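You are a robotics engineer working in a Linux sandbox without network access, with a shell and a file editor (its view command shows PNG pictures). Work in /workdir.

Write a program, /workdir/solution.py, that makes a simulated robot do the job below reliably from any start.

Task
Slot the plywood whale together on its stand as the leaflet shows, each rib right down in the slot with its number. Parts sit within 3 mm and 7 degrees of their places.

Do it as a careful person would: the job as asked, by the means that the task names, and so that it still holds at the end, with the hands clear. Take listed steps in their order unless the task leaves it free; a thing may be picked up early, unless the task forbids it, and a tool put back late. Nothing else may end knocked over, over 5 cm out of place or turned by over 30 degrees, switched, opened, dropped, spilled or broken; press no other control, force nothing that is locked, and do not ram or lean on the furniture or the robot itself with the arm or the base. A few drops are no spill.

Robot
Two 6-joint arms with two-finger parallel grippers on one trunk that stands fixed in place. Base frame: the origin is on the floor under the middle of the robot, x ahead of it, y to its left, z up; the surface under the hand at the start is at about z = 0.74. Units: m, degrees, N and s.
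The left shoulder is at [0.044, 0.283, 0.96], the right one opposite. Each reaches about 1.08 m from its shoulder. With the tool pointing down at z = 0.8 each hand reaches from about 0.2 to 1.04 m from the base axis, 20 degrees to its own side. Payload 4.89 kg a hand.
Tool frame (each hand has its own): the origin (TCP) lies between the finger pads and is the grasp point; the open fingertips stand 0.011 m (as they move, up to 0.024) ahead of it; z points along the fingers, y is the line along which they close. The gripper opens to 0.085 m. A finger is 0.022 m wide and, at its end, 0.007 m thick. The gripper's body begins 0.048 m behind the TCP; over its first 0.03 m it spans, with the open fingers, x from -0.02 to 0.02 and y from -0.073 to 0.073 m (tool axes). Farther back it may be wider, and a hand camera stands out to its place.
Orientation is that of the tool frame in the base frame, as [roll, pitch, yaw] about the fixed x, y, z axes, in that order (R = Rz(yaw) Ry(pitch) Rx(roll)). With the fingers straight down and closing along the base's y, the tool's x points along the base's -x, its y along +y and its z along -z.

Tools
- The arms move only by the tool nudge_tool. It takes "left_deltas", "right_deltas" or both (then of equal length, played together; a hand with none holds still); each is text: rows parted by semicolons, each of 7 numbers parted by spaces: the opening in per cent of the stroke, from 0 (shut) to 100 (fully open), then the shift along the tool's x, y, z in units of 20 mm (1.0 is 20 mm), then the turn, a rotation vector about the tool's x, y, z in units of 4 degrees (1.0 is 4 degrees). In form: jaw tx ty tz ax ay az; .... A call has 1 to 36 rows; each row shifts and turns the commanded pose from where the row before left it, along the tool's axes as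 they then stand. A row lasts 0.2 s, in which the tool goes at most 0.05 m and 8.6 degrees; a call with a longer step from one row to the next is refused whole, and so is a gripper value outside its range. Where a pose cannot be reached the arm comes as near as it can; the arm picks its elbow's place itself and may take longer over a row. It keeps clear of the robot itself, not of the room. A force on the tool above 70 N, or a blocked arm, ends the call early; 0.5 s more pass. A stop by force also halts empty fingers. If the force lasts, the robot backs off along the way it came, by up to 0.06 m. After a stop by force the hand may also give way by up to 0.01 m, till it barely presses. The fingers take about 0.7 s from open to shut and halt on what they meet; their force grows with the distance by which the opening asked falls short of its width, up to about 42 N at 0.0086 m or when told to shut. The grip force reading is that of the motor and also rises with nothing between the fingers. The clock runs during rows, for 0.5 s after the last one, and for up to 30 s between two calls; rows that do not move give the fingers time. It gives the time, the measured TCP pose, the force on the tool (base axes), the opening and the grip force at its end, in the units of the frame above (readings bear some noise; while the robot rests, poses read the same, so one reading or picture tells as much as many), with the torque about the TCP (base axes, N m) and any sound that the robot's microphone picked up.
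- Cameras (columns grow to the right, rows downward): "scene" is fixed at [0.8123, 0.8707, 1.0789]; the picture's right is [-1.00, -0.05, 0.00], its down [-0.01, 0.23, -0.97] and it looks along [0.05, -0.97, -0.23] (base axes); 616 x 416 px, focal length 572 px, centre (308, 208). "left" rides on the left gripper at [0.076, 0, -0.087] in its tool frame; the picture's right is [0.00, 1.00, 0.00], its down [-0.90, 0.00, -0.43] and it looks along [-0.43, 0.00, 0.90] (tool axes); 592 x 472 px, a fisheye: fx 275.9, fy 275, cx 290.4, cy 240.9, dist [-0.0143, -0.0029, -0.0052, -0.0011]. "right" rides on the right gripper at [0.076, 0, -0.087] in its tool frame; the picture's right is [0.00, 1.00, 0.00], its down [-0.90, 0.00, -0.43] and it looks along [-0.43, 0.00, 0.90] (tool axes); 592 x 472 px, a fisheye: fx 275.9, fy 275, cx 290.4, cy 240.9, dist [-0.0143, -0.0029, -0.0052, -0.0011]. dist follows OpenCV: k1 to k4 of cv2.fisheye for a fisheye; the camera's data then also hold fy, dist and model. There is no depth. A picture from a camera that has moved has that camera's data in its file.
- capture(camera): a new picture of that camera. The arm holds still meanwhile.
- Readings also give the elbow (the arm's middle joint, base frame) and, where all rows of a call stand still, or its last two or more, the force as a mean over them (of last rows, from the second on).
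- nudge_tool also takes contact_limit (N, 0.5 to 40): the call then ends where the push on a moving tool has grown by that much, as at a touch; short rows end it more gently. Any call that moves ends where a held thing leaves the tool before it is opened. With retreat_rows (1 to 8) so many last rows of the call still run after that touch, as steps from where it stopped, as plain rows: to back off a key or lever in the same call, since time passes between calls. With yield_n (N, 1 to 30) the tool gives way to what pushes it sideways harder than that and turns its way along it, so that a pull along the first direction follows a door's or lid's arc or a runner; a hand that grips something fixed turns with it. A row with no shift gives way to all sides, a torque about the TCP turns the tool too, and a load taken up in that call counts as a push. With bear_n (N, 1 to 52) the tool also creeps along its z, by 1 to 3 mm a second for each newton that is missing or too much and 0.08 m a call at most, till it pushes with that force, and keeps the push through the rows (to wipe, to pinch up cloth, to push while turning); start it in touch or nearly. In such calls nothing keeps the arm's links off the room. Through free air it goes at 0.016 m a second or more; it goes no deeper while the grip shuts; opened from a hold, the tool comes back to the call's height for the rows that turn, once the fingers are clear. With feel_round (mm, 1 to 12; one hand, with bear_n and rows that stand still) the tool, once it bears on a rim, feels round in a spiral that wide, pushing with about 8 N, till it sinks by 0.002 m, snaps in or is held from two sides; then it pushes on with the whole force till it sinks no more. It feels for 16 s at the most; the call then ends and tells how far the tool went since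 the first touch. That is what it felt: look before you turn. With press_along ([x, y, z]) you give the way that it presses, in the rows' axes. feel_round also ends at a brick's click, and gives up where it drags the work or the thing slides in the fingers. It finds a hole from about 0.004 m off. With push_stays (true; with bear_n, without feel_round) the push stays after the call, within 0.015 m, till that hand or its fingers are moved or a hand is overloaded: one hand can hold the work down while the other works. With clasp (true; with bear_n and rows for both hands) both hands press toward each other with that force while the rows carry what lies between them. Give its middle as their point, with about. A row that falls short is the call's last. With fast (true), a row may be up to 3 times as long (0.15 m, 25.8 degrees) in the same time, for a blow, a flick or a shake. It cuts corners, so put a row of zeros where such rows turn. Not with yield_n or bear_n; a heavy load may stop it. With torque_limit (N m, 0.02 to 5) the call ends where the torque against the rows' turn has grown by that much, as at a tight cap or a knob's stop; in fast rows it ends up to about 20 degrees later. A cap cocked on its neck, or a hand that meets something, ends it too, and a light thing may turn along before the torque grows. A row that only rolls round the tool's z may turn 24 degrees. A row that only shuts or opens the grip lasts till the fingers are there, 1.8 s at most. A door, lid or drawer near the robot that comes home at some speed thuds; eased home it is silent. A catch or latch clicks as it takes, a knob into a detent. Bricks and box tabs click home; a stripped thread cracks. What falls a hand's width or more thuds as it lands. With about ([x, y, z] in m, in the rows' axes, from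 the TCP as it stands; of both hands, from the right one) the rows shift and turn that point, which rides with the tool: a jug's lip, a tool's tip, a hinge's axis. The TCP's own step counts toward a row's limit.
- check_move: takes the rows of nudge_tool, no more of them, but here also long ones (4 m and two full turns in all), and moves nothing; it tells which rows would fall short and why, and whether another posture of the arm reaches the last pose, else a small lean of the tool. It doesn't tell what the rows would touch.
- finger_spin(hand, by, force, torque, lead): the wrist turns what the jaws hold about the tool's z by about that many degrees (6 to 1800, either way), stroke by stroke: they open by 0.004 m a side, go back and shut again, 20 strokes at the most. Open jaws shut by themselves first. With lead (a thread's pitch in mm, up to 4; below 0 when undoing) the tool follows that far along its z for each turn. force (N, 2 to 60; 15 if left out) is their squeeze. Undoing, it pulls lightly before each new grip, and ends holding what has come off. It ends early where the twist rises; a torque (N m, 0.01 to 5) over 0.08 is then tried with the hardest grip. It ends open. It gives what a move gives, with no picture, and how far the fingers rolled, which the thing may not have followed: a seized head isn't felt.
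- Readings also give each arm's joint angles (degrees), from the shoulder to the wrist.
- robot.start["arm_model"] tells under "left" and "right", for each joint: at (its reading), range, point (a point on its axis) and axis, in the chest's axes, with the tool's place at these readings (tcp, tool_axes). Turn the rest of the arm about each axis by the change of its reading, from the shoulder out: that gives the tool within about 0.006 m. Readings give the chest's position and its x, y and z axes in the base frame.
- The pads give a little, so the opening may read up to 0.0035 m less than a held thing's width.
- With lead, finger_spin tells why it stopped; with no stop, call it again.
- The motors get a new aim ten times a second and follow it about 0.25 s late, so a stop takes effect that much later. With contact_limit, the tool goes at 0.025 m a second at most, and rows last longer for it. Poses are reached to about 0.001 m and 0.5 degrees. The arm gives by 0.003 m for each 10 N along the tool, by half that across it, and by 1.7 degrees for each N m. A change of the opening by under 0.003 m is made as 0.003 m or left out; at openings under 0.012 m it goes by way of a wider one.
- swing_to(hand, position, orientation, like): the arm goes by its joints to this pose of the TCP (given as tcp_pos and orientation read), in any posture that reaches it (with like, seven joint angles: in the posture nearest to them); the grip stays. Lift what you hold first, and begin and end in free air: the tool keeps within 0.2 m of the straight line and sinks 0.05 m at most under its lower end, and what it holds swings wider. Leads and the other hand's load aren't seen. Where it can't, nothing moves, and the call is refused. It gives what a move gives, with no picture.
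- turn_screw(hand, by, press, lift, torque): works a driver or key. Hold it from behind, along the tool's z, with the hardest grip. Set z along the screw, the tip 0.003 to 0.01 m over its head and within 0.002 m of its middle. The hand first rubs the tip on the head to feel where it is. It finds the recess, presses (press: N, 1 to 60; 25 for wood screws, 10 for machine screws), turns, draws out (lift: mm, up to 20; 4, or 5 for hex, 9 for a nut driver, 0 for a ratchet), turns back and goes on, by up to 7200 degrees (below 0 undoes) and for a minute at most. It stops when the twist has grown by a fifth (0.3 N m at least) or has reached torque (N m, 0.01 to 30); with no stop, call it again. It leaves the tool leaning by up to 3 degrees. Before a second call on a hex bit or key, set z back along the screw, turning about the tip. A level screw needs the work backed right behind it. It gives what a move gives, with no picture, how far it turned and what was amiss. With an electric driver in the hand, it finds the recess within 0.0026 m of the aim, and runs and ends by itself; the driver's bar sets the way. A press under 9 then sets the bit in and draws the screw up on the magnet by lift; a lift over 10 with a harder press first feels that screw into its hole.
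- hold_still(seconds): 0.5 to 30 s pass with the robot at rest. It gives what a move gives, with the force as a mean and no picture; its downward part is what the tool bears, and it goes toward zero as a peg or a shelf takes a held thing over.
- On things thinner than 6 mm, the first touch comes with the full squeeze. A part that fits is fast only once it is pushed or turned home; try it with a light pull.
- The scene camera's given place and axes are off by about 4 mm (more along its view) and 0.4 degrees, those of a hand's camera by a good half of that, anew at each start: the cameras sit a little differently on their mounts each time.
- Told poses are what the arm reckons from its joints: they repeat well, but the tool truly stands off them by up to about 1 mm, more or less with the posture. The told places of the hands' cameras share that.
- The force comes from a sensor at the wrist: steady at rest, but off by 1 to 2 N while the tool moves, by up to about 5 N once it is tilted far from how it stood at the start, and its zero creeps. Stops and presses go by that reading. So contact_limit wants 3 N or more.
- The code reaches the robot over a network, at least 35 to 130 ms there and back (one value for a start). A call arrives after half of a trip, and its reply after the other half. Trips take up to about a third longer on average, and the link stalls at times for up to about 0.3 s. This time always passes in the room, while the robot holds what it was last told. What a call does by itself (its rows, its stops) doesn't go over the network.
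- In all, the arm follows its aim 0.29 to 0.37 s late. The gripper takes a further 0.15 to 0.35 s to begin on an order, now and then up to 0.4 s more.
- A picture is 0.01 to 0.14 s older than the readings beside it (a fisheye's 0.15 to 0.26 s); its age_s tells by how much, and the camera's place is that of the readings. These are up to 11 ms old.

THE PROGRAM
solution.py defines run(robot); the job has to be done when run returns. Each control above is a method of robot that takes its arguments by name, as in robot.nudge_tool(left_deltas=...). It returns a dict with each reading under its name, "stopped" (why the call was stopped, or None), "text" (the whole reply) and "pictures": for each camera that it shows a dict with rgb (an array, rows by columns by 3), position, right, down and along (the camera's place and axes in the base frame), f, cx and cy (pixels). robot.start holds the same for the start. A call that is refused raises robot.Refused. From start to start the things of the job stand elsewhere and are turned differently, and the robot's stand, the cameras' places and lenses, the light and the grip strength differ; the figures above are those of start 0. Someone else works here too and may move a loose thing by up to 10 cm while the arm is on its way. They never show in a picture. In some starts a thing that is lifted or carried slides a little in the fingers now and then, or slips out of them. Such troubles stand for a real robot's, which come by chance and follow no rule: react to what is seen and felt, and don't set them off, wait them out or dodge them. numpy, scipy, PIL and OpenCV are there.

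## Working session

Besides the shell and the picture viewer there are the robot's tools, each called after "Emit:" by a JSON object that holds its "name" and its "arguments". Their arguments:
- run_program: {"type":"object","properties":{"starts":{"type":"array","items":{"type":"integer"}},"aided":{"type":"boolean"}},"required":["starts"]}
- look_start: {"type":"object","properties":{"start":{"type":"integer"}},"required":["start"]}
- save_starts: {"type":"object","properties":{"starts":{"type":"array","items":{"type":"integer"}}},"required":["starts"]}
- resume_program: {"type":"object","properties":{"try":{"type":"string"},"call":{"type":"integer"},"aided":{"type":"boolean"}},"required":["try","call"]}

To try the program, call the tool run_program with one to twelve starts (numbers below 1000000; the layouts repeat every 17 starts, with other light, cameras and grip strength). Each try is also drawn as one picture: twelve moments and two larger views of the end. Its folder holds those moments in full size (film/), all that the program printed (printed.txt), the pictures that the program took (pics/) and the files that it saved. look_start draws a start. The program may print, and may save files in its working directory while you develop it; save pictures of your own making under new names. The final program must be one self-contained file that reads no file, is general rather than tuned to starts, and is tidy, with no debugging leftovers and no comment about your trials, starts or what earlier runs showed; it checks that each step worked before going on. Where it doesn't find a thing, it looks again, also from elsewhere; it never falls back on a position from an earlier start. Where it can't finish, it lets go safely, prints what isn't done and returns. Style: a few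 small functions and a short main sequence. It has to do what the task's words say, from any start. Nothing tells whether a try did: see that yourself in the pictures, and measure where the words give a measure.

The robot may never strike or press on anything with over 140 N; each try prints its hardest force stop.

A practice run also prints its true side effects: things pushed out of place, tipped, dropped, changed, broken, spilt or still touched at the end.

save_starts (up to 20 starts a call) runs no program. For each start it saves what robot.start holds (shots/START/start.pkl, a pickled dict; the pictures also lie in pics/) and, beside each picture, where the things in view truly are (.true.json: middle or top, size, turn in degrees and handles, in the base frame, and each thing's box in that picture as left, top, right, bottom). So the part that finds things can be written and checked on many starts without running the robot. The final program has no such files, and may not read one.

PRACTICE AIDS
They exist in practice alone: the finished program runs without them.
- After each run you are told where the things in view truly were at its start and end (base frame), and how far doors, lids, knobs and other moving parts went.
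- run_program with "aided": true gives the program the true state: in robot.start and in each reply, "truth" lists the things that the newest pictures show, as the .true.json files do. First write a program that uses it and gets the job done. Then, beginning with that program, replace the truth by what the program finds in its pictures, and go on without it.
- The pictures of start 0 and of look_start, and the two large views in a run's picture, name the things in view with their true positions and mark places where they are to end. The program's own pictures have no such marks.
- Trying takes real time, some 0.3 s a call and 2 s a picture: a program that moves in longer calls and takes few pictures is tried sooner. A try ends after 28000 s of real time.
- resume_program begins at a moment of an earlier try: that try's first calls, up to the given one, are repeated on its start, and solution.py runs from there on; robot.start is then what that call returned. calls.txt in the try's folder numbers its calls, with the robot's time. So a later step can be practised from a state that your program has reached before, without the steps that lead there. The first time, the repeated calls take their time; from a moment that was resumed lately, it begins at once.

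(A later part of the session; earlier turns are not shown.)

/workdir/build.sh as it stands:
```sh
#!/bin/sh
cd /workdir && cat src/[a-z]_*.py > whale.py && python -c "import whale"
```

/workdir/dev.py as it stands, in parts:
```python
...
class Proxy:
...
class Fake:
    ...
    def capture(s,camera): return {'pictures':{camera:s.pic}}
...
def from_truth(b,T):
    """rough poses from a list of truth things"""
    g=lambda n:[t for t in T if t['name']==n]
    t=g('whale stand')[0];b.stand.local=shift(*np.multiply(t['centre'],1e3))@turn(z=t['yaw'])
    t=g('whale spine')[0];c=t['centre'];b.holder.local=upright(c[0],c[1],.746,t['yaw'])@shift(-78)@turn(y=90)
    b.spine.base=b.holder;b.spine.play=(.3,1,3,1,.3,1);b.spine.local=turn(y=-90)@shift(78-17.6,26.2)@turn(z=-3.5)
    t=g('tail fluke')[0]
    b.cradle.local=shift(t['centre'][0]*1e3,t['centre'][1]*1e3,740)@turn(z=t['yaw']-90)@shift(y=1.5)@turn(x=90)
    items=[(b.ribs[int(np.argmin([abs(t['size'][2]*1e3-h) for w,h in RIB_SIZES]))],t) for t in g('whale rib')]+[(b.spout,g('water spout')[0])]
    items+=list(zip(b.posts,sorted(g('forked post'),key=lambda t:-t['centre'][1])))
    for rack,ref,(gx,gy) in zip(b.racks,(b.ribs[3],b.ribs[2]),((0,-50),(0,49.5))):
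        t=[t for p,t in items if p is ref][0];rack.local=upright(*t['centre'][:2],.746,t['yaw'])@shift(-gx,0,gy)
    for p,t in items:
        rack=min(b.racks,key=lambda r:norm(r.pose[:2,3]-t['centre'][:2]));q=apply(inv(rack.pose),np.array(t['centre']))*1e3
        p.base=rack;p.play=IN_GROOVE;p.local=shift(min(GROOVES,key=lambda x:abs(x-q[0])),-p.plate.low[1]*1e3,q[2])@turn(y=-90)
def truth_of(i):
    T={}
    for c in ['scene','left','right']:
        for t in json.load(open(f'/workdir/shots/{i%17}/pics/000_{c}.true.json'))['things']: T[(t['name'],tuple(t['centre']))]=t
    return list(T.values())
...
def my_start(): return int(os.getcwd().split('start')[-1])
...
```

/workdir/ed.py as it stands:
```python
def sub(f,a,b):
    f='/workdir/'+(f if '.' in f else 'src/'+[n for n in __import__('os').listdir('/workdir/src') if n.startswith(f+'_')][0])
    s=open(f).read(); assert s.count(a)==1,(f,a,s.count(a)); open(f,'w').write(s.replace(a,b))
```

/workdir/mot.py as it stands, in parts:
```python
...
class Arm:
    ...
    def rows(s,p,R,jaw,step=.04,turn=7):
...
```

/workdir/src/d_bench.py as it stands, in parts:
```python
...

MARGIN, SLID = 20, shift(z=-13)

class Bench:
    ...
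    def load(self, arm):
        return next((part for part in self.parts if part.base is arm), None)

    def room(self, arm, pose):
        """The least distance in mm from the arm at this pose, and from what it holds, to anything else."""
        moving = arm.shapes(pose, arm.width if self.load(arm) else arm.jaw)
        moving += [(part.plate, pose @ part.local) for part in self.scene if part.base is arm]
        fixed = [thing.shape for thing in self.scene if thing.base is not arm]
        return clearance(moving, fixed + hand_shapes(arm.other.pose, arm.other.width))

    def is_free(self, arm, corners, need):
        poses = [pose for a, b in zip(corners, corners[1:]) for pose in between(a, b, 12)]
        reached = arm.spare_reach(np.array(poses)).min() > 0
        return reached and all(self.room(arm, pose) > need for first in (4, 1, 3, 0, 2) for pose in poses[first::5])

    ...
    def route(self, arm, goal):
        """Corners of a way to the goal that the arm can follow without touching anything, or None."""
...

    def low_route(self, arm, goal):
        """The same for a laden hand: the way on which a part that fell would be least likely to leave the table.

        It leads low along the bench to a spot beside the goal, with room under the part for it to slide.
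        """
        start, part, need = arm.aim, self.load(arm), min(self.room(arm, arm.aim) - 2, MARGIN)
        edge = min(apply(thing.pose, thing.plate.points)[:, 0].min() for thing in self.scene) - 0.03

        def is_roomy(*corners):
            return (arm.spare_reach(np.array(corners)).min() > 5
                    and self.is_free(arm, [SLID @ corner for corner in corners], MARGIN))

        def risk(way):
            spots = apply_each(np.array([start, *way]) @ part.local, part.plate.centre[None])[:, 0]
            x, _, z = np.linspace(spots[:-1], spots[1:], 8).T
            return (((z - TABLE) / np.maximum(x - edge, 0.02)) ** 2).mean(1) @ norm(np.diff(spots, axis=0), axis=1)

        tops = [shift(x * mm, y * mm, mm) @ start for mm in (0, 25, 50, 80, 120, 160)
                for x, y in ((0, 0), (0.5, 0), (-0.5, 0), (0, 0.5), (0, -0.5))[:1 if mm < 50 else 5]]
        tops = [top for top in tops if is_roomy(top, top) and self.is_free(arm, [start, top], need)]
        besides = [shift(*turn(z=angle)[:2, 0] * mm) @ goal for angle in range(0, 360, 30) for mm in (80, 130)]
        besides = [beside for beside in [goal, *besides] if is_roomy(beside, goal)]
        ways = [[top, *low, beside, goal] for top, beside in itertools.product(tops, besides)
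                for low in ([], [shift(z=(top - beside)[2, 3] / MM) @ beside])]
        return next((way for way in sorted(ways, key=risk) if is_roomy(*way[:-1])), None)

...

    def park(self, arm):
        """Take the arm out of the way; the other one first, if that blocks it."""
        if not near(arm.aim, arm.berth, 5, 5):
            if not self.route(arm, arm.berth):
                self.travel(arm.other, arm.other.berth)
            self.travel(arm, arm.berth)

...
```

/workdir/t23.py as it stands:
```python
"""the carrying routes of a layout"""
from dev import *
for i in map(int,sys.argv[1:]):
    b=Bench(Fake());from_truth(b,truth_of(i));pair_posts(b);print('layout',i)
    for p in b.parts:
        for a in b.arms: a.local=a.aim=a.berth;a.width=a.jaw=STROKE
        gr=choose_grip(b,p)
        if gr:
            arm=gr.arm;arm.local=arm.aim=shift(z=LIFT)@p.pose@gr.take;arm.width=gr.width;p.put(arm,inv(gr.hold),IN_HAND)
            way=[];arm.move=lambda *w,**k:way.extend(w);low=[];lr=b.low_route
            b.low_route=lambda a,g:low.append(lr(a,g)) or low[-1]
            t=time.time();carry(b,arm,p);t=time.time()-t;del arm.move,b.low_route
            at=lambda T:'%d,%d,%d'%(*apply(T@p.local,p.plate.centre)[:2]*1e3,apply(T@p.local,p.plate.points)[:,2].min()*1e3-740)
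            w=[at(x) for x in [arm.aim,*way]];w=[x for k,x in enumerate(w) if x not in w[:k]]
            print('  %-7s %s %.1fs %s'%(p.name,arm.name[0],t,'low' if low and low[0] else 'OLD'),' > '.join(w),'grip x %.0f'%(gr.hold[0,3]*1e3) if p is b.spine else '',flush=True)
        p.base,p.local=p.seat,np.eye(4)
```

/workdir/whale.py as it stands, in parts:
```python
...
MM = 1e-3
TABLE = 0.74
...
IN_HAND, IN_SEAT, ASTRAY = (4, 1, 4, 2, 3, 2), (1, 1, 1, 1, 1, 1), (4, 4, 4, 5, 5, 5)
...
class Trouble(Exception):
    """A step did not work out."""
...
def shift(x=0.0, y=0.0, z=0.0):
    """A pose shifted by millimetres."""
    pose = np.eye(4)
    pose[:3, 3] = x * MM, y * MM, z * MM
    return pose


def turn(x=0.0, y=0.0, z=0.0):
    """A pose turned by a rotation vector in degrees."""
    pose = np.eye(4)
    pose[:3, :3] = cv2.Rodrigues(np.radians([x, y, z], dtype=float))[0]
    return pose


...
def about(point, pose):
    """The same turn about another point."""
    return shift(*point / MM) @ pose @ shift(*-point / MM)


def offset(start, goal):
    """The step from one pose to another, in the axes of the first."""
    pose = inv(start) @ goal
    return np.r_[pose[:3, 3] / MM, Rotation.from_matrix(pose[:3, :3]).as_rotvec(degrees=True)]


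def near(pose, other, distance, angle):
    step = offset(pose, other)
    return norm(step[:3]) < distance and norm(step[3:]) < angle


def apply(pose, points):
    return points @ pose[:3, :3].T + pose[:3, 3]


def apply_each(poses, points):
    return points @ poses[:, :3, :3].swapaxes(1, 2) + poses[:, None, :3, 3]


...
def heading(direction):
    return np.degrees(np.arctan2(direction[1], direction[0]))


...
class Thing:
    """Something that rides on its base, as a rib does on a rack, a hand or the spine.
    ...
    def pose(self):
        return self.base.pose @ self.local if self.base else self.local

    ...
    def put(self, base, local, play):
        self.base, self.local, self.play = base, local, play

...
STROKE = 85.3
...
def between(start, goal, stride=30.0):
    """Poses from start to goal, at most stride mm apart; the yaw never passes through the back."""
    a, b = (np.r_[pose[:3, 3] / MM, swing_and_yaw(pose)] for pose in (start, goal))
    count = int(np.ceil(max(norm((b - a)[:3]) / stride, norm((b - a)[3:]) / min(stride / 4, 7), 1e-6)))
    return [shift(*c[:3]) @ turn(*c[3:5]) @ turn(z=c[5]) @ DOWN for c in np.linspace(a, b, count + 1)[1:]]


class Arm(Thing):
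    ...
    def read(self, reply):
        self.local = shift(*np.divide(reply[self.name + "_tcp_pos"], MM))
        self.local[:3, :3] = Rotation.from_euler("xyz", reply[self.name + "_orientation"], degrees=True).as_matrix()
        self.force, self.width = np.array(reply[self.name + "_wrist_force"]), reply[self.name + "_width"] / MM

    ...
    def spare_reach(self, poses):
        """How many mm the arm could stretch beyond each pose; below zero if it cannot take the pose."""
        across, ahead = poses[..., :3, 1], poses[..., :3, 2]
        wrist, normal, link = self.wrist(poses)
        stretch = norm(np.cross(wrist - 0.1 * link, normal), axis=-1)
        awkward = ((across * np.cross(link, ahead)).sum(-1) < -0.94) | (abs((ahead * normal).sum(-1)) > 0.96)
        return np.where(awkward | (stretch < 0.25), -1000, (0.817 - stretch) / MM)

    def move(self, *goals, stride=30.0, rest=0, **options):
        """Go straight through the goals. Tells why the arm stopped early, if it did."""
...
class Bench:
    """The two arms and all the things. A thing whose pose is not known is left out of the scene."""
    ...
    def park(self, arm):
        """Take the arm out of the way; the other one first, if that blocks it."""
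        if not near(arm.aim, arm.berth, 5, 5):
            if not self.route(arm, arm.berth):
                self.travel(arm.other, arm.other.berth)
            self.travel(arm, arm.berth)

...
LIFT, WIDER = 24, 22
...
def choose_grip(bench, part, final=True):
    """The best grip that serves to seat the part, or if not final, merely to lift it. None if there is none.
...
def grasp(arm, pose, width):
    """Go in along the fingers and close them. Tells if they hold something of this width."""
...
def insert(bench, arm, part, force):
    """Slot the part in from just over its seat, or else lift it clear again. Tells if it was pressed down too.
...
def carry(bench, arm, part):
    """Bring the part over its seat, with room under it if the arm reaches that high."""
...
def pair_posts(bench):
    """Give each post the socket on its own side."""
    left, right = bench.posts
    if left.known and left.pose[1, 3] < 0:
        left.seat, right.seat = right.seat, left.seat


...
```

```bash
cd /workdir; cat > e2.py <<'EOF'
from ed import sub
import re
s=open('src/d_bench.py').read()
a=s.index('    def low_route');b=s.index('    def park')
new='''    def low_route(self, arm, goal, lean):
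        """The same for a laden hand: the way on which a part that fell would be least likely to leave the table.

        It leads low along the bench to a spot beside the goal, with room under the part for it to slide. Up to
        there an upright part leans by so many degrees, so that it would fall flat and not roll like a wheel.
        """
        start, part, need = arm.aim, self.load(arm), min(self.room(arm, arm.aim) - 2, MARGIN)
        edge = min(apply(thing.pose, thing.plate.points)[:, 0].min() for thing in self.scene) - 0.03
        outward = part.pose[:3, 2] * np.sign(part.pose[0, 2])
        leaning = about(part.middle, turn(*lean * np.cross(outward, [0, 0, 1]))) @ start

        def spots(*corners):
            return apply_each(np.array(corners) @ part.local, part.plate.centre[None])[:, 0]

        def is_roomy(*corners):
            return (arm.spare_reach(np.array(corners)).min() > 5
                    and self.is_free(arm, [SLID @ corner for corner in corners], MARGIN))

        def risk(way):
            path = spots(start, *way)
            x, _, z = np.linspace(path[:-1], path[1:], 8).T
            return (((z - TABLE) / np.maximum(x - edge, 0.02)) ** 2).mean(1) @ norm(np.diff(path, axis=0), axis=1)

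        tops = [shift(x * mm, y * mm, mm) @ leaning for mm in (0, 25, 50, 80, 120, 160)
                for x, y in ((0, 0), (0.5, 0), (-0.5, 0), (0, 0.5), (0, -0.5))[:1 if mm < 50 else 5]]
        tops = [top for top in tops if is_roomy(top, top) and self.is_free(arm, [start, top], need)]
        arrived = shift(*(spots(goal) - spots(leaning))[0] / MM) @ leaning
        asides = [shift(*turn(z=angle)[:2, 0] * mm) for angle in range(0, 360, 30) for mm in (80, 130)]
        ends = [[aside @ arrived, aside @ goal, goal] for aside in (shift(), *asides)]
        ends = [end for end in ends if tops and is_roomy(*end)]
        ways = [[top, *low, *end] for top, end in itertools.product(tops, ends)
                for low in ([], [shift(z=(top - end[0])[2, 3] / MM) @ end[0]])]
        return next((way for way in sorted(ways, key=risk) if is_roomy(*way[:-2])), None)

    def travel(self, arm, goal):
        part = self.load(arm)
        leans = () if not part else (0,) if part is self.spine else (LEAN, 0)
        way = next(filter(None, (self.low_route(arm, goal, lean) for lean in leans)), None) or self.route(arm, goal)
        stopped = arm.move(*way, rest=1) if way else "no free way"
        if stopped:
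            raise Trouble(f"the {arm.name} arm did not get there: {stopped}")

'''
open('src/d_bench.py','w').write(s[:a]+new+s[b:])
sub('d','MARGIN, SLID = 20, shift(z=-13)','MARGIN, SLID, LEAN = 20, shift(z=-13), 25')
EOF
python e2.py; ./build.sh; sed -i 's/b.low_route=lambda a,g:low.append(lr(a,g)) or low\[-1\]/b.low_route=lambda a,g,l:low.append(lr(a,g,l)) or low[-1]/; s/'"'"'low'"'"' if low and low\[0\] else '"'"'OLD'"'"'/"lean" if low and low[0] and p is not b.spine else "low" if low and low[-1] else "OLD"/' t23.py; python t23.py 3 0 4
```

```text
layout 3
  post 1  l 2.9s lean 730,351,30 > 755,351,82 > 728,88,72 > 728,88,70 
  post 2  r 2.2s lean 713,-220,30 > 713,-220,57 > 797,-80,57 > 797,-80,72 > 797,-80,70 
  spine   r 1.6s low 961,-48,30 > 961,-48,55 > 769,-11,137 > 769,-11,134 grip x -10
  rib 1   l 2.8s lean 879,324,30 > 879,299,83 > 804,100,188 > 804,100,185 > 724,100,185 
  rib 2   r 2.5s lean 840,-338,30 > 920,-338,192 > 803,35,183 > 803,35,180 > 733,75,180 
  rib 3   r 2.7s lean 789,-227,30 > 789,-147,192 > 856,-13,177 > 856,-13,175 > 743,51,175 
  rib 4   l 3.4s lean 801,227,30 > 801,227,57 > 822,67,171 > 822,67,169 > 753,27,169 
  rib 5   r 2.5s lean 864,-234,30 > 924,-234,152 > 875,-61,165 > 875,-61,163 > 763,3,163 
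  rib 6   l 2.7s lean 875,216,30 > 875,191,81 > 842,19,160 > 842,19,158 > 772,-20,158 
  rib 7   r 3.0s lean 765,-328,30 > 765,-303,81 > 782,-124,157 > 782,-124,156 > 782,-44,156 
  rib 8   l 2.8s lean 804,331,30 > 804,331,56 > 857,43,156 > 857,43,155 > 792,-68,155 
  rib 9   r 2.2s lean 693,-307,30 > 693,-307,55 > 762,-162,55 > 762,-162,157 > 762,-162,156 > 802,-92,156 
  rib 10  l 2.8s lean 727,278,30 > 752,278,80 > 876,-4,159 > 811,-116,159 
  spout   l 3.8s lean 725,211,30 > 765,211,111 > 713,125,184 > 713,125,183 
  fluke   r 1.9s lean 946,-349,38 > 946,-289,158 > 835,-176,211 
layout 0
  post 1  l 2.2s lean 735,323,30 > 775,323,112 > 864,97,112 > 864,97,72 > 864,97,70 > 824,27,70 
  post 2  r 3.4s lean 675,-323,30 > 735,-323,152 > 880,-193,72 > 880,-193,70 > 811,-153,70 
  spine   l 1.1s low 973,1,30 > 973,1,55 > 816,-79,137 > 816,-79,134 grip x -11
  rib 1   l 2.9s lean 877,269,30 > 902,269,83 > 825,40,188 > 825,40,185 
  rib 2   r 3.8s lean 842,-369,30 > 842,-369,57 > 935,-50,183 > 935,-50,180 > 823,14,180 
  rib 3   r 3.7s lean 745,-294,30 > 744,-269,82 > 752,-51,82 > 752,-51,177 > 752,-51,175 > 821,-11,175 
  rib 4   l 2.6s lean 783,187,30 > 843,187,152 > 899,-37,171 > 899,-37,169 > 819,-37,169 
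  rib 5   r 0.5s OLD 814,-266,30 > 676,-289,163 > 817,-63,163 
  rib 6   l 3.0s lean 854,163,30 > 879,163,81 > 928,-24,160 > 928,-24,158 > 816,-89,158 
  rib 7   r 3.0s lean 772,-395,30 > 797,-395,81 > 926,-180,157 > 926,-180,156 > 814,-115,156 
  rib 8   l 3.3s lean 804,290,30 > 884,290,191 > 812,-141,191 > 812,-141,156 > 812,-141,155 
  rib 9   r 2.9s lean 698,-411,30 > 698,-411,55 > 741,-207,55 > 741,-207,157 > 741,-207,156 > 810,-167,156 
  rib 10  l 3.3s lean 720,252,30 > 745,252,80 > 728,-193,80 > 728,-193,159 > 808,-193,159 
  spout   l 2.2s lean 706,185,30 > 706,185,56 > 892,180,56 > 892,180,184 > 892,180,183 > 827,68,183 
  fluke   r 2.4s lean 963,-313,38 > 963,-288,88 > 884,-257,211 > 804,-257,211 
layout 4
  post 1  l 2.2s lean 696,221,30 > 696,221,57 > 807,16,72 > 807,16,70 > 876,-23,70 
  post 2  r 2.8s lean 725,-379,30 > 725,-379,57 > 823,-198,57 > 823,-198,72 > 823,-198,70 
  spine   r 1.2s low 984,-109,30 > 944,-109,110 > 845,-126,137 > 845,-126,134 grip x -10
  rib 1   l 1.5s lean 846,247,30 > 846,247,58 > 880,118,188 > 880,118,185 > 880,-11,185 
  rib 2   r 2.0s lean 845,-503,30 > 870,-503,82 > 872,-116,183 > 872,-116,180 > 872,-36,180 
  rib 3   r 2.8s lean 800,-390,30 > 825,-390,82 > 930,-174,177 > 930,-174,175 > 865,-61,175 
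  rib 4   l 1.8s lean 808,129,30 > 807,129,57 > 777,-86,57 > 777,-86,171 > 777,-86,169 > 857,-86,169 
  rib 5   r 2.9s lean 875,-400,30 > 900,-400,82 > 962,-176,82 > 962,-176,165 > 962,-176,163 > 849,-111,163 
  rib 6   l 1.8s lean 881,145,30 > 881,65,191 > 842,-136,191 > 842,-136,160 > 842,-136,158 
  rib 7   r 2.7s lean 771,-490,30 > 796,-490,81 > 899,-273,157 > 899,-273,156 > 834,-161,156 
  rib 8   l 1.7s lean 773,228,30 > 773,228,56 > 787,-116,156 > 787,-116,155 > 827,-186,155 
  rib 9   r 2.4s lean 700,-465,30 > 740,-465,110 > 884,-323,157 > 884,-323,156 > 819,-210,156 
  rib 10  r 3.4s lean 720,152,30 > 745,152,80 > 811,-155,159 > 811,-235,159 
  spout   l 1.8s lean 742,90,30 > 742,90,56 > 848,84,56 > 848,84,184 > 848,84,183 > 888,14,183 
```

```bash
cd /workdir; cat > fall.py <<'EOF'
"""practice only: let the small parts fall on the carrying route and see where they end"""
import sys; sys.path.insert(0,'/workdir')
import dev,whale as W
from dev import *
def old_low_route(self, arm, goal, lean):
    import importlib.util
    if not hasattr(old_low_route,'m'):
        sp=importlib.util.spec_from_file_location('oldw','/workdir/old/c10a/whale.py');m=importlib.util.module_from_spec(sp);sp.loader.exec_module(m);old_low_route.m=m
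    return old_low_route.m.Bench.low_route(self,arm,goal)
def go(robot,old,seed=0):
    r=Proxy(robot);rng=np.random.default_rng(my_start()%17+seed)
    class B(W.Bench):
        extra=[]
        @property
        def scene(s): return W.Bench.scene.fget(s)+s.extra
    if old: B.low_route=old_low_route
    b=B(r);from_truth(b,truth_of(my_start()));pair_posts(b)
    for a in b.arms: b.travel(a,a.berth)
    def things():
        T={}
        for c in ('scene','left','right'):
            for t in r.capture(camera=c).get('truth') or []:
                if 'centre' in t and t['name'] in('whale rib','forked post','water spout'): T[tuple(t['centre'])]=t
        return T
    before=things();out=[]
    for p in [*b.posts,*b.ribs[4:],b.spout]:
        if p is b.ribs[4]:
            b.extra=[Thing('real spine',b.spine.plate,None,b.spine.pose)];b.spine.put(b.spine.seat,np.eye(4),IN_SEAT)
        try:
            arm,hold,take,width=choose_grip(b,p);arm.jaw=width+WIDER
            b.travel(arm,p.pose@take@shift(z=-55))
            if not grasp(arm,p.pose@take,width): out.append(p.name+' nograsp');arm.jaw=STROKE;b.park(arm);continue
            p.put(arm,inv(hold),IN_HAND);arm.move(shift(z=LIFT)@arm.aim,stride=6)
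            way=[];arm.move=lambda *w,**k:way.extend(w);carry(b,arm,p);del arm.move
            poses=[]
            for a,c in zip([arm.aim,*way],way):
                if not near(a,c,.01,.01): poses+=[a,a]*bool(poses)+between(a,c)
            n=min(int(rng.integers(3,15)),len(poses)-1);rows=[];aim=arm.aim
            for k,q in enumerate(poses[:n+3]):
                rows.append(' '.join('%.5f'%v for v in (0 if k<n-1 else 15,*offset(aim,q)/[20,20,20,4,4,4])));aim=q
            rep=r.nudge_tool(**{arm.name+'_deltas':'; '.join(rows)});arm.read(rep);arm.aim=arm.pose;arm.holds=False;arm.jaw=20
            at=poses[n]@p.local;mid=apply(at,p.plate.centre);h=apply(at,p.plate.points)[:,2].min()*1e3-740
            r.hold_still(seconds=3)
            p.put(p.seat,np.eye(4),IN_SEAT);arm.move(shift(z=max(0,980-arm.pose[2,3]*1e3))@arm.aim);arm.jaw=STROKE;b.park(arm)
            after=things();new=[t for c,t in after.items() if min(norm(np.subtract(c,o)) for o in before)>.004]
            new=sorted(new,key=lambda t:abs(max(t['size'])-max(p.plate.high-p.plate.low)))[:1];before.update(after)
            e=np.array(new[0]['centre']) if new else None
            out.append('%s row %d h %.0f tilt %.0f yaw %.0f at %.0f,%.0f -> %s'%(p.name,n,h,np.degrees(np.arcsin(abs(at[2,2]))),(heading(at[:3,2])+90)%180-90,*mid[:2]*1e3,
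                'GONE' if e is None else 'd %.0f %.0f z %.0f'%(*(e-mid)[:2]*1e3,e[2]*1e3-740)))
        except Exception as e:
            out.append('%s ERR %r'%(p.name,e));break
        finally: open('fall.txt','w').write('\n'.join(out)+'\n')
EOF
cat > solution.py <<'EOF'
import sys; sys.path.insert(0,'/workdir'); import fall,dev
def run(robot): fall.go(robot, old=dev.my_start()>=170)
EOF
```

```text
(no output)
```

Emit:
{"name": "run_program", "arguments": {"starts": [153,154,156,157,170,171,173,174], "aided": true}}

```text
start 153: the program ran to its end; ended at 333 s after 105 calls; force stops 0; side effects: none; picture: runs/057_start153/film.png
truly, at the start (base frame, m): whale stand middle [0.818, -0.063, 0.752], turned -94.0 degrees; forked post middle [0.736, 0.323, 0.788], turned -12.0 degrees; forked post middle [0.675, -0.324, 0.788], turned 15.0 degrees; whale spine middle [0.972, 0.001, 0.798], turned -88.0 degrees; whale rib middle [0.878, 0.268, 0.793], turned -12.0 degrees; whale rib middle [0.843, -0.37, 0.791], turned 15.0 degrees; whale rib middle [0.745, -0.295, 0.788], turned 15.0 degrees; whale rib middle [0.783, 0.187, 0.785], turned -12.0 degrees; whale rib middle [0.815, -0.266, 0.782], turned 15.0 degrees; whale rib middle [0.855, 0.163, 0.778], turned -12.0 degrees; whale rib middle [0.772, -0.396, 0.775], turned 15.0 degrees; whale rib middle [0.806, 0.289, 0.771], turned -12.0 degrees; whale rib middle [0.699, -0.411, 0.768], turned 15.0 degrees; whale rib middle [0.721, 0.252, 0.764], turned -12.0 degrees; water spout middle [0.706, 0.186, 0.779], turned -12.0 degrees; tail fluke middle [0.962, -0.313, 0.757], turned -13.0 degrees
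truly, at the end (base frame, m): whale stand middle [0.818, -0.063, 0.752], turned -94.0 degrees; forked post middle [0.805, 0.186, 0.797], turned 164.0 degrees; forked post middle [0.787, -0.204, 0.778], turned 10.0 degrees; whale spine middle [0.972, 0.001, 0.798], turned -88.0 degrees; whale rib middle [0.877, 0.269, 0.793], turned -12.0 degrees; whale rib middle [0.843, -0.37, 0.791], turned 15.0 degrees; whale rib middle [0.745, -0.295, 0.788], turned 15.0 degrees; whale rib middle [0.781, 0.187, 0.785], turned -12.0 degrees; whale rib middle [0.927, -0.498, 0.776], turned 15.0 degrees; whale rib middle [0.952, 0.275, 0.772], turned -22.0 degrees; whale rib middle [0.715, -0.489, 0.743], turned 20.0 degrees; whale rib middle [0.819, 0.451, 0.003], turned 38.0 degrees; whale rib middle [0.828, -0.41, 0.763], turned 11.0 degrees; whale rib middle [0.844, 0.311, 0.776], turned -52.0 degrees; water spout middle [0.741, 0.186, 0.763], turned -23.0 degrees; tail fluke middle [0.962, -0.313, 0.757], turned -13.0 degrees

start 154: the program ran to its end; ended at 332 s after 104 calls; force stops 0; side effects: wh rib8 on the floor; picture: runs/057_start154/film.png
truly, at the start (base frame, m): whale stand middle [0.807, -0.069, 0.752], turned -84.0 degrees; forked post middle [0.683, 0.309, 0.788], turned -3.0 degrees; forked post middle [0.681, -0.389, 0.788], turned 10.0 degrees; whale spine middle [0.909, -0.016, 0.798], turned -90.0 degrees; whale rib middle [0.831, 0.278, 0.793], turned -3.0 degrees; whale rib middle [0.844, -0.451, 0.791], turned 10.0 degrees; whale rib middle [0.754, -0.367, 0.788], turned 10.0 degrees; whale rib middle [0.751, 0.182, 0.785], turned -3.0 degrees; whale rib middle [0.826, -0.345, 0.782], turned 10.0 degrees; whale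 rib middle [0.826, 0.17, 0.778], turned -3.0 degrees; whale rib middle [0.771, -0.471, 0.775], turned 10.0 degrees; whale rib middle [0.757, 0.287, 0.771], turned -3.0 degrees; whale rib middle [0.696, -0.478, 0.768], turned 10.0 degrees; whale rib middle [0.679, 0.236, 0.764], turned -3.0 degrees; water spout middle [0.675, 0.169, 0.779], turned -3.0 degrees; tail fluke middle [0.957, -0.387, 0.757], turned 0.0 degrees
truly, at the end (base frame, m): whale stand middle [0.807, -0.069, 0.752], turned -84.0 degrees; forked post middle [0.703, 0.165, 0.763], turned -35.0 degrees; forked post middle [0.695, -0.307, 0.757], turned 100.0 degrees; whale spine middle [0.908, -0.015, 0.798], turned -90.0 degrees; whale rib middle [0.83, 0.278, 0.793], turned -3.0 degrees; whale rib middle [0.846, -0.451, 0.791], turned 10.0 degrees; whale rib middle [0.755, -0.367, 0.788], turned 10.0 degrees; whale rib middle [0.751, 0.182, 0.785], turned -3.0 degrees; whale rib middle [0.89, 0.038, 0.769], turned -1.0 degrees; whale rib middle [0.902, -0.655, 0.769], turned 19.0 degrees; whale rib middle [0.868, -0.535, 0.743], turned 85.0 degrees; whale rib middle [0.82, -0.005, 0.767], turned -162.0 degrees; water spout middle [0.733, 0.167, 0.793], turned -3.0 degrees; tail fluke middle [0.96, -0.387, 0.757], turned 5.0 degrees; slotted rack middle [0.764, -0.416, 0.75], turned -80.0 degrees; slotted rack middle [0.753, 0.237, 0.75], turned -93.0 degrees

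start 156: the program ran to its end; ended at 329 s after 105 calls; force stops 0; side effects: none; picture: runs/057_start156/film.png
truly, at the start (base frame, m): whale stand middle [0.763, 0.004, 0.752], turned -68.0 degrees; forked post middle [0.73, 0.353, 0.788], turned -2.0 degrees; forked post middle [0.713, -0.22, 0.788], turned -13.0 degrees; whale spine middle [0.961, -0.048, 0.798], turned -89.0 degrees; whale rib middle [0.879, 0.325, 0.793], turned -2.0 degrees; whale rib middle [0.841, -0.339, 0.791], turned -13.0 degrees; whale rib middle [0.789, -0.227, 0.788], turned -13.0 degrees; whale rib middle [0.801, 0.227, 0.785], turned -2.0 degrees; whale rib middle [0.864, -0.234, 0.782], turned -13.0 degrees; whale rib middle [0.875, 0.217, 0.778], turned -2.0 degrees; whale rib middle [0.766, -0.329, 0.775], turned -13.0 degrees; whale rib middle [0.804, 0.332, 0.771], turned -2.0 degrees; whale rib middle [0.694, -0.308, 0.768], turned -13.0 degrees; whale rib middle [0.727, 0.28, 0.764], turned -2.0 degrees; water spout middle [0.725, 0.213, 0.779], turned -2.0 degrees; tail fluke middle [0.946, -0.349, 0.757], turned -2.0 degrees
truly, at the end (base frame, m): whale stand middle [0.763, 0.004, 0.752], turned -68.0 degrees; forked post middle [0.76, 0.095, 0.784], turned 7.0 degrees; forked post middle [0.683, -0.215, 0.759], turned 167.0 degrees; whale spine middle [0.961, -0.048, 0.798], turned -89.0 degrees; whale rib middle [0.879, 0.325, 0.793], turned -2.0 degrees; whale rib middle [0.84, -0.339, 0.791], turned -13.0 degrees; whale rib middle [0.788, -0.227, 0.788], turned -13.0 degrees; whale rib middle [0.803, 0.227, 0.785], turned -2.0 degrees; whale rib middle [0.935, -0.287, 0.756], turned -52.0 degrees; whale rib middle [0.853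, 0.21, 0.763], turned -22.0 degrees; whale rib middle [0.908, -0.272, 0.752], turned -52.0 degrees; whale rib middle [0.902, 0.095, 0.743], turned -175.0 degrees; whale rib middle [0.736, -0.113, 0.755], turned -158.0 degrees; whale rib middle [0.781, 0.298, 0.763], turned 158.0 degrees; water spout middle [0.792, 0.213, 0.793], turned -1.0 degrees; tail fluke middle [0.947, -0.347, 0.757], turned -1.0 degrees

start 157: the program ran to its end; ended at 354 s after 109 calls; force stops 0; side effects: none; picture: runs/057_start157/film.png
truly, at the start (base frame, m): whale stand middle [0.85, -0.111, 0.752], turned -107.0 degrees; forked post middle [0.697, 0.222, 0.788], turned 19.0 degrees; forked post middle [0.725, -0.379, 0.788], turned -16.0 degrees; whale spine middle [0.984, -0.109, 0.798], turned -90.0 degrees; whale rib middle [0.847, 0.248, 0.793], turned 19.0 degrees; whale rib middle [0.846, -0.504, 0.791], turned -16.0 degrees; whale rib middle [0.8, -0.39, 0.788], turned -16.0 degrees; whale rib middle [0.808, 0.129, 0.785], turned 19.0 degrees; whale rib middle [0.875, -0.4, 0.782], turned -16.0 degrees; whale rib middle [0.882, 0.146, 0.778], turned 19.0 degrees; whale rib middle [0.772, -0.491, 0.775], turned -16.0 degrees; whale rib middle [0.774, 0.229, 0.771], turned 19.0 degrees; whale rib middle [0.701, -0.466, 0.768], turned -16.0 degrees; whale rib middle [0.721, 0.153, 0.764], turned 19.0 degrees; water spout middle [0.742, 0.09, 0.779], turned 19.0 degrees; tail fluke middle [1.069, -0.42, 0.757], turned 14.0 degrees
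truly, at the end (base frame, m): whale stand middle [0.85, -0.111, 0.752], turned -107.0 degrees; forked post middle [0.784, 0.018, 0.746], turned 28.0 degrees; forked post middle [0.791, -0.192, 0.767], turned 172.0 degrees; whale spine middle [0.984, -0.109, 0.798], turned -91.0 degrees; whale rib middle [0.846, 0.249, 0.793], turned 19.0 degrees; whale rib middle [0.845, -0.504, 0.791], turned -16.0 degrees; whale rib middle [0.799, -0.39, 0.788], turned -16.0 degrees; whale rib middle [0.808, 0.129, 0.785], turned 19.0 degrees; whale rib middle [0.927, -0.156, 0.755], turned -17.0 degrees; whale rib middle [0.969, 0.093, 0.767], turned -68.0 degrees; whale rib middle [0.961, -0.291, 0.743], turned -154.0 degrees; whale rib middle [0.832, 0.048, 0.743], turned -25.0 degrees; whale rib middle [0.89, -0.534, 0.743], turned -180.0 degrees; whale rib middle [0.822, 0.204, 0.763], turned 28.0 degrees; water spout middle [0.834, 0.057, 0.756], turned 106.0 degrees; tail fluke middle [1.069, -0.42, 0.757], turned 14.0 degrees

start 170: the program ran to its end; ended at 312 s after 106 calls; force stops 0; side effects: wh rib8 on the floor; picture: runs/057_start170/film.png
truly, at the start (base frame, m): whale stand middle [0.818, -0.063, 0.752], turned -94.0 degrees; forked post middle [0.736, 0.323, 0.788], turned -12.0 degrees; forked post middle [0.675, -0.324, 0.788], turned 15.0 degrees; whale spine middle [0.972, 0.001, 0.798], turned -88.0 degrees; whale rib middle [0.878, 0.268, 0.793], turned -12.0 degrees; whale rib middle [0.843, -0.37, 0.791], turned 15.0 degrees; whale rib middle [0.745, -0.295, 0.788], turned 15.0 degrees; whale rib middle [0.783, 0.187, 0.785], turned -12.0 degrees; whale rib middle [0.815, -0.266, 0.782], turned 15.0 degrees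; whale rib middle [0.855, 0.163, 0.778], turned -12.0 degrees; whale rib middle [0.772, -0.396, 0.775], turned 15.0 degrees; whale rib middle [0.806, 0.289, 0.771], turned -12.0 degrees; whale rib middle [0.699, -0.411, 0.768], turned 15.0 degrees; whale rib middle [0.721, 0.252, 0.764], turned -12.0 degrees; water spout middle [0.706, 0.186, 0.779], turned -12.0 degrees; tail fluke middle [0.962, -0.313, 0.757], turned -13.0 degrees
truly, at the end (base frame, m): whale stand middle [0.818, -0.063, 0.752], turned -94.0 degrees; forked post middle [0.732, 0.037, 0.743], turned -161.0 degrees; forked post middle [0.736, -0.199, 0.743], turned -133.0 degrees; whale spine middle [0.972, 0.001, 0.798], turned -88.0 degrees; whale rib middle [0.877, 0.269, 0.793], turned -12.0 degrees; whale rib middle [0.842, -0.37, 0.791], turned 15.0 degrees; whale rib middle [0.745, -0.295, 0.788], turned 15.0 degrees; whale rib middle [0.783, 0.187, 0.785], turned -12.0 degrees; whale rib middle [0.972, -0.665, 0.774], turned 15.0 degrees; whale rib middle [0.905, 0.208, 0.755], turned -12.0 degrees; whale rib middle [0.846, -0.591, 0.769], turned 9.0 degrees; whale rib middle [0.679, -0.276, 0.782], turned 25.0 degrees; water spout middle [0.745, 0.186, 0.793], turned -13.0 degrees; tail fluke middle [0.962, -0.313, 0.757], turned -13.0 degrees; slotted rack middle [0.758, -0.343, 0.75], turned -75.0 degrees

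start 171: the program ran to its end; ended at 324 s after 109 calls; force stops 0; side effects: wh rib8 on the floor; wh rib10 on the floor; picture: runs/057_start171/film.png
truly, at the start (base frame, m): whale stand middle [0.807, -0.069, 0.752], turned -84.0 degrees; forked post middle [0.683, 0.309, 0.788], turned -3.0 degrees; forked post middle [0.681, -0.389, 0.788], turned 10.0 degrees; whale spine middle [0.909, -0.016, 0.798], turned -90.0 degrees; whale rib middle [0.831, 0.278, 0.793], turned -3.0 degrees; whale rib middle [0.844, -0.451, 0.791], turned 10.0 degrees; whale rib middle [0.754, -0.367, 0.788], turned 10.0 degrees; whale rib middle [0.751, 0.182, 0.785], turned -3.0 degrees; whale rib middle [0.826, -0.345, 0.782], turned 10.0 degrees; whale rib middle [0.826, 0.17, 0.778], turned -3.0 degrees; whale rib middle [0.771, -0.471, 0.775], turned 10.0 degrees; whale rib middle [0.757, 0.287, 0.771], turned -3.0 degrees; whale rib middle [0.696, -0.478, 0.768], turned 10.0 degrees; whale rib middle [0.679, 0.236, 0.764], turned -3.0 degrees; water spout middle [0.675, 0.169, 0.779], turned -3.0 degrees; tail fluke middle [0.957, -0.387, 0.757], turned 0.0 degrees
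truly, at the end (base frame, m): whale stand middle [0.807, -0.069, 0.752], turned -84.0 degrees; forked post middle [0.7, 0.206, 0.763], turned -142.0 degrees; forked post middle [0.735, -0.249, 0.76], turned -22.0 degrees; whale spine middle [0.909, -0.016, 0.798], turned -90.0 degrees; whale rib middle [0.83, 0.278, 0.793], turned -2.0 degrees; whale rib middle [0.845, -0.453, 0.791], turned 10.0 degrees; whale rib middle [0.754, -0.367, 0.788], turned 10.0 degrees; whale rib middle [0.751, 0.181, 0.785], turned -2.0 degrees; whale rib middle [0.863, -0.365, 0.758], turned 10.0 degrees; whale rib middle [0.751, 0.098, 0.743], turned 120.0 degrees; whale rib middle [0.873, -0.793, 0.766], turned 10.0 degrees; whale rib middle [0.295, -0.317, 0.023], turned 11.0 degrees; whale rib middle [0.871, -0.275, 0.743], turned 109.0 degrees; whale rib middle [0.401, 0.032, 0.003], turned -32.0 degrees; water spout middle [0.714, 0.168, 0.793], turned -3.0 degrees; tail fluke middle [0.957, -0.387, 0.757], turned 0.0 degrees

start 173: the program ran to its end; ended at 327 s after 108 calls; force stops 0; side effects: none; picture: runs/057_start173/film.png
truly, at the start (base frame, m): whale stand middle [0.763, 0.004, 0.752], turned -68.0 degrees; forked post middle [0.73, 0.353, 0.788], turned -2.0 degrees; forked post middle [0.713, -0.22, 0.788], turned -13.0 degrees; whale spine middle [0.961, -0.048, 0.798], turned -89.0 degrees; whale rib middle [0.879, 0.325, 0.793], turned -2.0 degrees; whale rib middle [0.841, -0.339, 0.791], turned -13.0 degrees; whale rib middle [0.789, -0.227, 0.788], turned -13.0 degrees; whale rib middle [0.801, 0.227, 0.785], turned -2.0 degrees; whale rib middle [0.864, -0.234, 0.782], turned -13.0 degrees; whale rib middle [0.875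, 0.217, 0.778], turned -2.0 degrees; whale rib middle [0.766, -0.329, 0.775], turned -13.0 degrees; whale rib middle [0.804, 0.332, 0.771], turned -2.0 degrees; whale rib middle [0.694, -0.308, 0.768], turned -13.0 degrees; whale rib middle [0.727, 0.28, 0.764], turned -2.0 degrees; water spout middle [0.725, 0.213, 0.779], turned -2.0 degrees; tail fluke middle [0.946, -0.349, 0.757], turned -2.0 degrees
truly, at the end (base frame, m): whale stand middle [0.763, 0.004, 0.752], turned -68.0 degrees; forked post middle [0.847, 0.127, 0.743], turned 117.0 degrees; forked post middle [0.701, -0.131, 0.743], turned -20.0 degrees; whale spine middle [0.961, -0.048, 0.798], turned -89.0 degrees; whale rib middle [0.879, 0.325, 0.793], turned -2.0 degrees; whale rib middle [0.841, -0.339, 0.791], turned -13.0 degrees; whale rib middle [0.789, -0.227, 0.788], turned -13.0 degrees; whale rib middle [0.802, 0.227, 0.785], turned -2.0 degrees; whale rib middle [0.761, -0.42, 0.743], turned -170.0 degrees; whale rib middle [0.881, -0.033, 0.743], turned -82.0 degrees; whale rib middle [0.802, -0.848, 0.766], turned -2.0 degrees; whale rib middle [0.828, 0.202, 0.763], turned 61.0 degrees; whale rib middle [0.776, -0.156, 0.754], turned -103.0 degrees; whale rib middle [0.772, 0.21, 0.763], turned -33.0 degrees; water spout middle [0.75, 0.214, 0.793], turned -3.0 degrees; tail fluke middle [0.946, -0.349, 0.757], turned -2.0 degrees

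start 174: the program ran to its end; ended at 332 s after 106 calls; force stops 0; side effects: wh rib5 on the floor; picture: runs/057_start174/film.png
truly, at the start (base frame, m): whale stand middle [0.85, -0.111, 0.752], turned -107.0 degrees; forked post middle [0.698, 0.222, 0.788], turned 19.0 degrees; forked post middle [0.725, -0.379, 0.788], turned -16.0 degrees; whale spine middle [0.984, -0.109, 0.798], turned -90.0 degrees; whale rib middle [0.847, 0.248, 0.793], turned 19.0 degrees; whale rib middle [0.846, -0.504, 0.791], turned -16.0 degrees; whale rib middle [0.8, -0.39, 0.788], turned -16.0 degrees; whale rib middle [0.808, 0.129, 0.785], turned 19.0 degrees; whale rib middle [0.875, -0.401, 0.782], turned -16.0 degrees; whale rib middle [0.882, 0.146, 0.778], turned 19.0 degrees; whale rib middle [0.772, -0.491, 0.775], turned -16.0 degrees; whale rib middle [0.774, 0.229, 0.771], turned 19.0 degrees; whale rib middle [0.701, -0.466, 0.768], turned -16.0 degrees; whale rib middle [0.721, 0.153, 0.764], turned 19.0 degrees; water spout middle [0.742, 0.089, 0.779], turned 19.0 degrees; tail fluke middle [1.068, -0.421, 0.757], turned 14.0 degrees
truly, at the end (base frame, m): whale stand middle [0.85, -0.111, 0.752], turned -107.0 degrees; forked post middle [0.684, 0.107, 0.755], turned 19.0 degrees; forked post middle [0.761, -0.283, 0.743], turned 175.0 degrees; whale spine middle [0.984, -0.109, 0.798], turned -90.0 degrees; whale rib middle [0.847, 0.248, 0.793], turned 19.0 degrees; whale rib middle [0.845, -0.504, 0.791], turned -16.0 degrees; whale rib middle [0.8, -0.39, 0.788], turned -16.0 degrees; whale rib middle [0.808, 0.13, 0.785], turned 19.0 degrees; whale rib middle [0.306, -0.368, 0.003], turned 140.0 degrees; whale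 rib middle [0.755, -0.287, 0.749], turned -141.0 degrees; whale rib middle [0.685, 0.055, 0.763], turned 66.0 degrees; whale rib middle [1.019, -0.298, 0.743], turned -27.0 degrees; whale rib middle [0.712, 0.122, 0.77], turned 19.0 degrees; water spout middle [0.905, -0.008, 0.767], turned 77.0 degrees; tail fluke middle [1.068, -0.421, 0.757], turned 14.0 degrees; slotted rack middle [0.786, -0.438, 0.75], turned -106.0 degrees
```

```bash
cd /workdir; for d in runs/057_*; do echo $d; cat $d/fall.txt; done
```

```text
runs/057_start153
post 1 row 13 h 113 tilt 25 yaw -12 at 855,122 -> d -51 64 z 57
post 2 row 10 h 113 tilt 25 yaw 15 at 808,-259 -> d -21 56 z 38
rib 5 row 9 h 164 tilt 0 yaw 15 at 864,-266 -> d 63 -232 z 36
rib 6 row 6 h 118 tilt 25 yaw -12 at 894,136 -> d 58 139 z 32
rib 7 row 6 h 152 tilt 25 yaw 15 at 831,-396 -> d -116 -93 z 3
rib 8 row 3 h 126 tilt 20 yaw -12 at 853,290 -> d -34 161 z -737
rib 9 row 3 h 112 tilt 25 yaw 15 at 738,-412 -> d 90 2 z 23
rib 10 row 3 h 136 tilt 16 yaw -12 at 774,252 -> d 70 59 z 36
spout row 5 h 112 tilt 25 yaw -12 at 746,186 -> d -5 0 z 23
runs/057_start154
post 1 row 8 h 114 tilt 25 yaw -3 at 761,237 -> d -58 -72 z 23
post 2 row 9 h 58 tilt 25 yaw 10 at 709,-274 -> d -15 -34 z 17
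rib 5 row 12 h 159 tilt 25 yaw 10 at 913,-160 -> d 101 72 z 3
rib 6 row 14 h 159 tilt 25 yaw -3 at 825,-42 -> d 65 80 z 29
rib 7 row 3 h 126 tilt 20 yaw 10 at 819,-470 -> d 83 -185 z 29
rib 8 row 4 h 139 tilt 0 yaw -3 at 697,297 -> d 159 790 z -715
rib 9 row 12 h 190 tilt 25 yaw 10 at 832,-345 -> d 36 -190 z 3
rib 10 row 14 h 145 tilt 25 yaw -3 at 762,-16 -> d 58 11 z 27
spout row 5 h 112 tilt 25 yaw -3 at 716,169 -> d 17 -2 z 53
runs/057_start156
post 1 row 12 h 75 tilt 25 yaw -2 at 735,147 -> d 25 -52 z 44
post 2 row 4 h 58 tilt 25 yaw -13 at 714,-221 -> d -30 5 z 19
rib 5 row 5 h 151 tilt 25 yaw -13 at 924,-234 -> d 10 -54 z 16
rib 6 row 5 h 56 tilt 25 yaw -2 at 875,217 -> d -22 -7 z 23
rib 7 row 5 h 191 tilt 25 yaw -13 at 845,-329 -> d 63 57 z 12
rib 8 row 12 h 129 tilt 25 yaw -2 at 847,149 -> d 55 -54 z 3
rib 9 row 13 h 56 tilt 25 yaw -13 at 762,-162 -> d -26 49 z 15
rib 10 row 9 h 128 tilt 25 yaw -2 at 807,176 -> d -26 122 z 23
spout row 3 h 112 tilt 25 yaw -2 at 766,212 -> d 26 1 z 53
runs/057_start157
post 1 row 11 h 69 tilt 25 yaw 19 at 780,67 -> d -22 42 z 63
post 2 row 14 h 58 tilt 25 yaw -16 at 823,-198 -> d -32 6 z 27
rib 5 row 13 h 154 tilt 25 yaw -16 at 953,-201 -> d -26 45 z 15
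rib 6 row 9 h 154 tilt 25 yaw 19 at 931,65 -> d 38 28 z 27
rib 7 row 14 h 158 tilt 25 yaw -16 at 900,-274 -> d 61 -17 z 3
rib 8 row 14 h 146 tilt 25 yaw 19 at 793,-30 -> d 39 78 z 3
rib 9 row 14 h 157 tilt 25 yaw -16 at 884,-324 -> d 6 -210 z 3
rib 10 row 3 h 79 tilt 25 yaw 19 at 745,154 -> d 76 50 z 23
spout row 8 h 144 tilt 25 yaw 19 at 815,86 -> d 19 -29 z 16
runs/057_start170
post 1 row 13 h 110 tilt 0 yaw -74 at 842,154 -> d -110 -117 z 3
post 2 row 10 h 55 tilt 0 yaw -39 at 704,-239 -> d 32 40 z 3
rib 5 row 9 h 164 tilt 0 yaw 15 at 865,-267 -> d 107 -398 z 34
rib 6 row 6 h 95 tilt 1 yaw 8 at 883,117 -> d 22 91 z 15
rib 7 row 6 h 150 tilt 0 yaw 15 at 833,-396 -> d 13 -195 z 29
rib 8 row 3 h 127 tilt 0 yaw -12 at 852,291 -> d 88 238 z -737
rib 9 row 3 h 136 tilt 0 yaw 15 at 752,-411 -> d -73 135 z 42
rib 10 row 3 h 80 tilt 0 yaw -12 at 745,253 -> d 96 350 z -720
spout row 5 h 116 tilt 0 yaw -18 at 756,182 -> d -11 4 z 53
runs/057_start171
post 1 row 8 h 111 tilt 0 yaw -30 at 762,237 -> d -60 -30 z 23
post 2 row 9 h 56 tilt 0 yaw -37 at 714,-294 -> d 21 45 z 20
rib 5 row 12 h 134 tilt 0 yaw -40 at 898,-228 -> d -39 -138 z 19
rib 6 row 14 h 174 tilt 0 yaw 43 at 866,42 -> d -115 56 z 3
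rib 7 row 3 h 126 tilt 0 yaw 10 at 820,-470 -> d 53 -323 z 26
rib 8 row 4 h 139 tilt 0 yaw -3 at 697,296 -> d -402 -613 z -717
rib 9 row 12 h 191 tilt 0 yaw -24 at 814,-387 -> d 57 112 z 3
rib 10 row 14 h 149 tilt 0 yaw -71 at 744,-31 -> d -343 63 z -737
spout row 5 h 116 tilt 0 yaw -10 at 726,166 -> d -12 2 z 53
runs/057_start173
post 1 row 12 h 81 tilt 0 yaw -52 at 765,103 -> d 82 24 z 3
post 2 row 4 h 58 tilt 0 yaw -27 at 735,-185 -> d -34 54 z 3
rib 5 row 5 h 115 tilt 0 yaw -19 at 901,-214 -> d -140 -206 z 3
rib 6 row 5 h 85 tilt 0 yaw -22 at 866,159 -> d 15 -192 z 3
rib 7 row 5 h 191 tilt 0 yaw -13 at 846,-329 -> d -44 -519 z 26
rib 8 row 12 h 120 tilt 0 yaw 58 at 851,176 -> d -24 26 z 23
rib 9 row 13 h 156 tilt 0 yaw -68 at 762,-162 -> d 14 6 z 14
rib 10 row 9 h 124 tilt 1 yaw 31 at 804,192 -> d -32 18 z 23
spout row 3 h 80 tilt 0 yaw -2 at 751,212 -> d -1 2 z 53
runs/057_start174
post 1 row 11 h 110 tilt 1 yaw -27 at 761,144 -> d -67 -44 z 16
post 2 row 14 h 55 tilt 0 yaw 86 at 844,-283 -> d -83 0 z 3
rib 5 row 13 h 138 tilt 1 yaw -88 at 913,-204 -> d -607 -164 z -737
rib 6 row 9 h 183 tilt 0 yaw 31 at 951,91 -> d -81 394 z -706
rib 7 row 14 h 144 tilt 0 yaw 87 at 886,-306 -> d -131 19 z 9
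rib 8 row 14 h 144 tilt 0 yaw 60 at 794,-38 -> d -109 93 z 23
rib 9 row 14 h 146 tilt 0 yaw -86 at 847,-357 -> d 172 59 z 3
rib 10 row 3 h 108 tilt 0 yaw 19 at 721,113 -> d -9 9 z 30
spout row 8 h 144 tilt 0 yaw 53 at 843,93 -> d 62 -101 z 27
```

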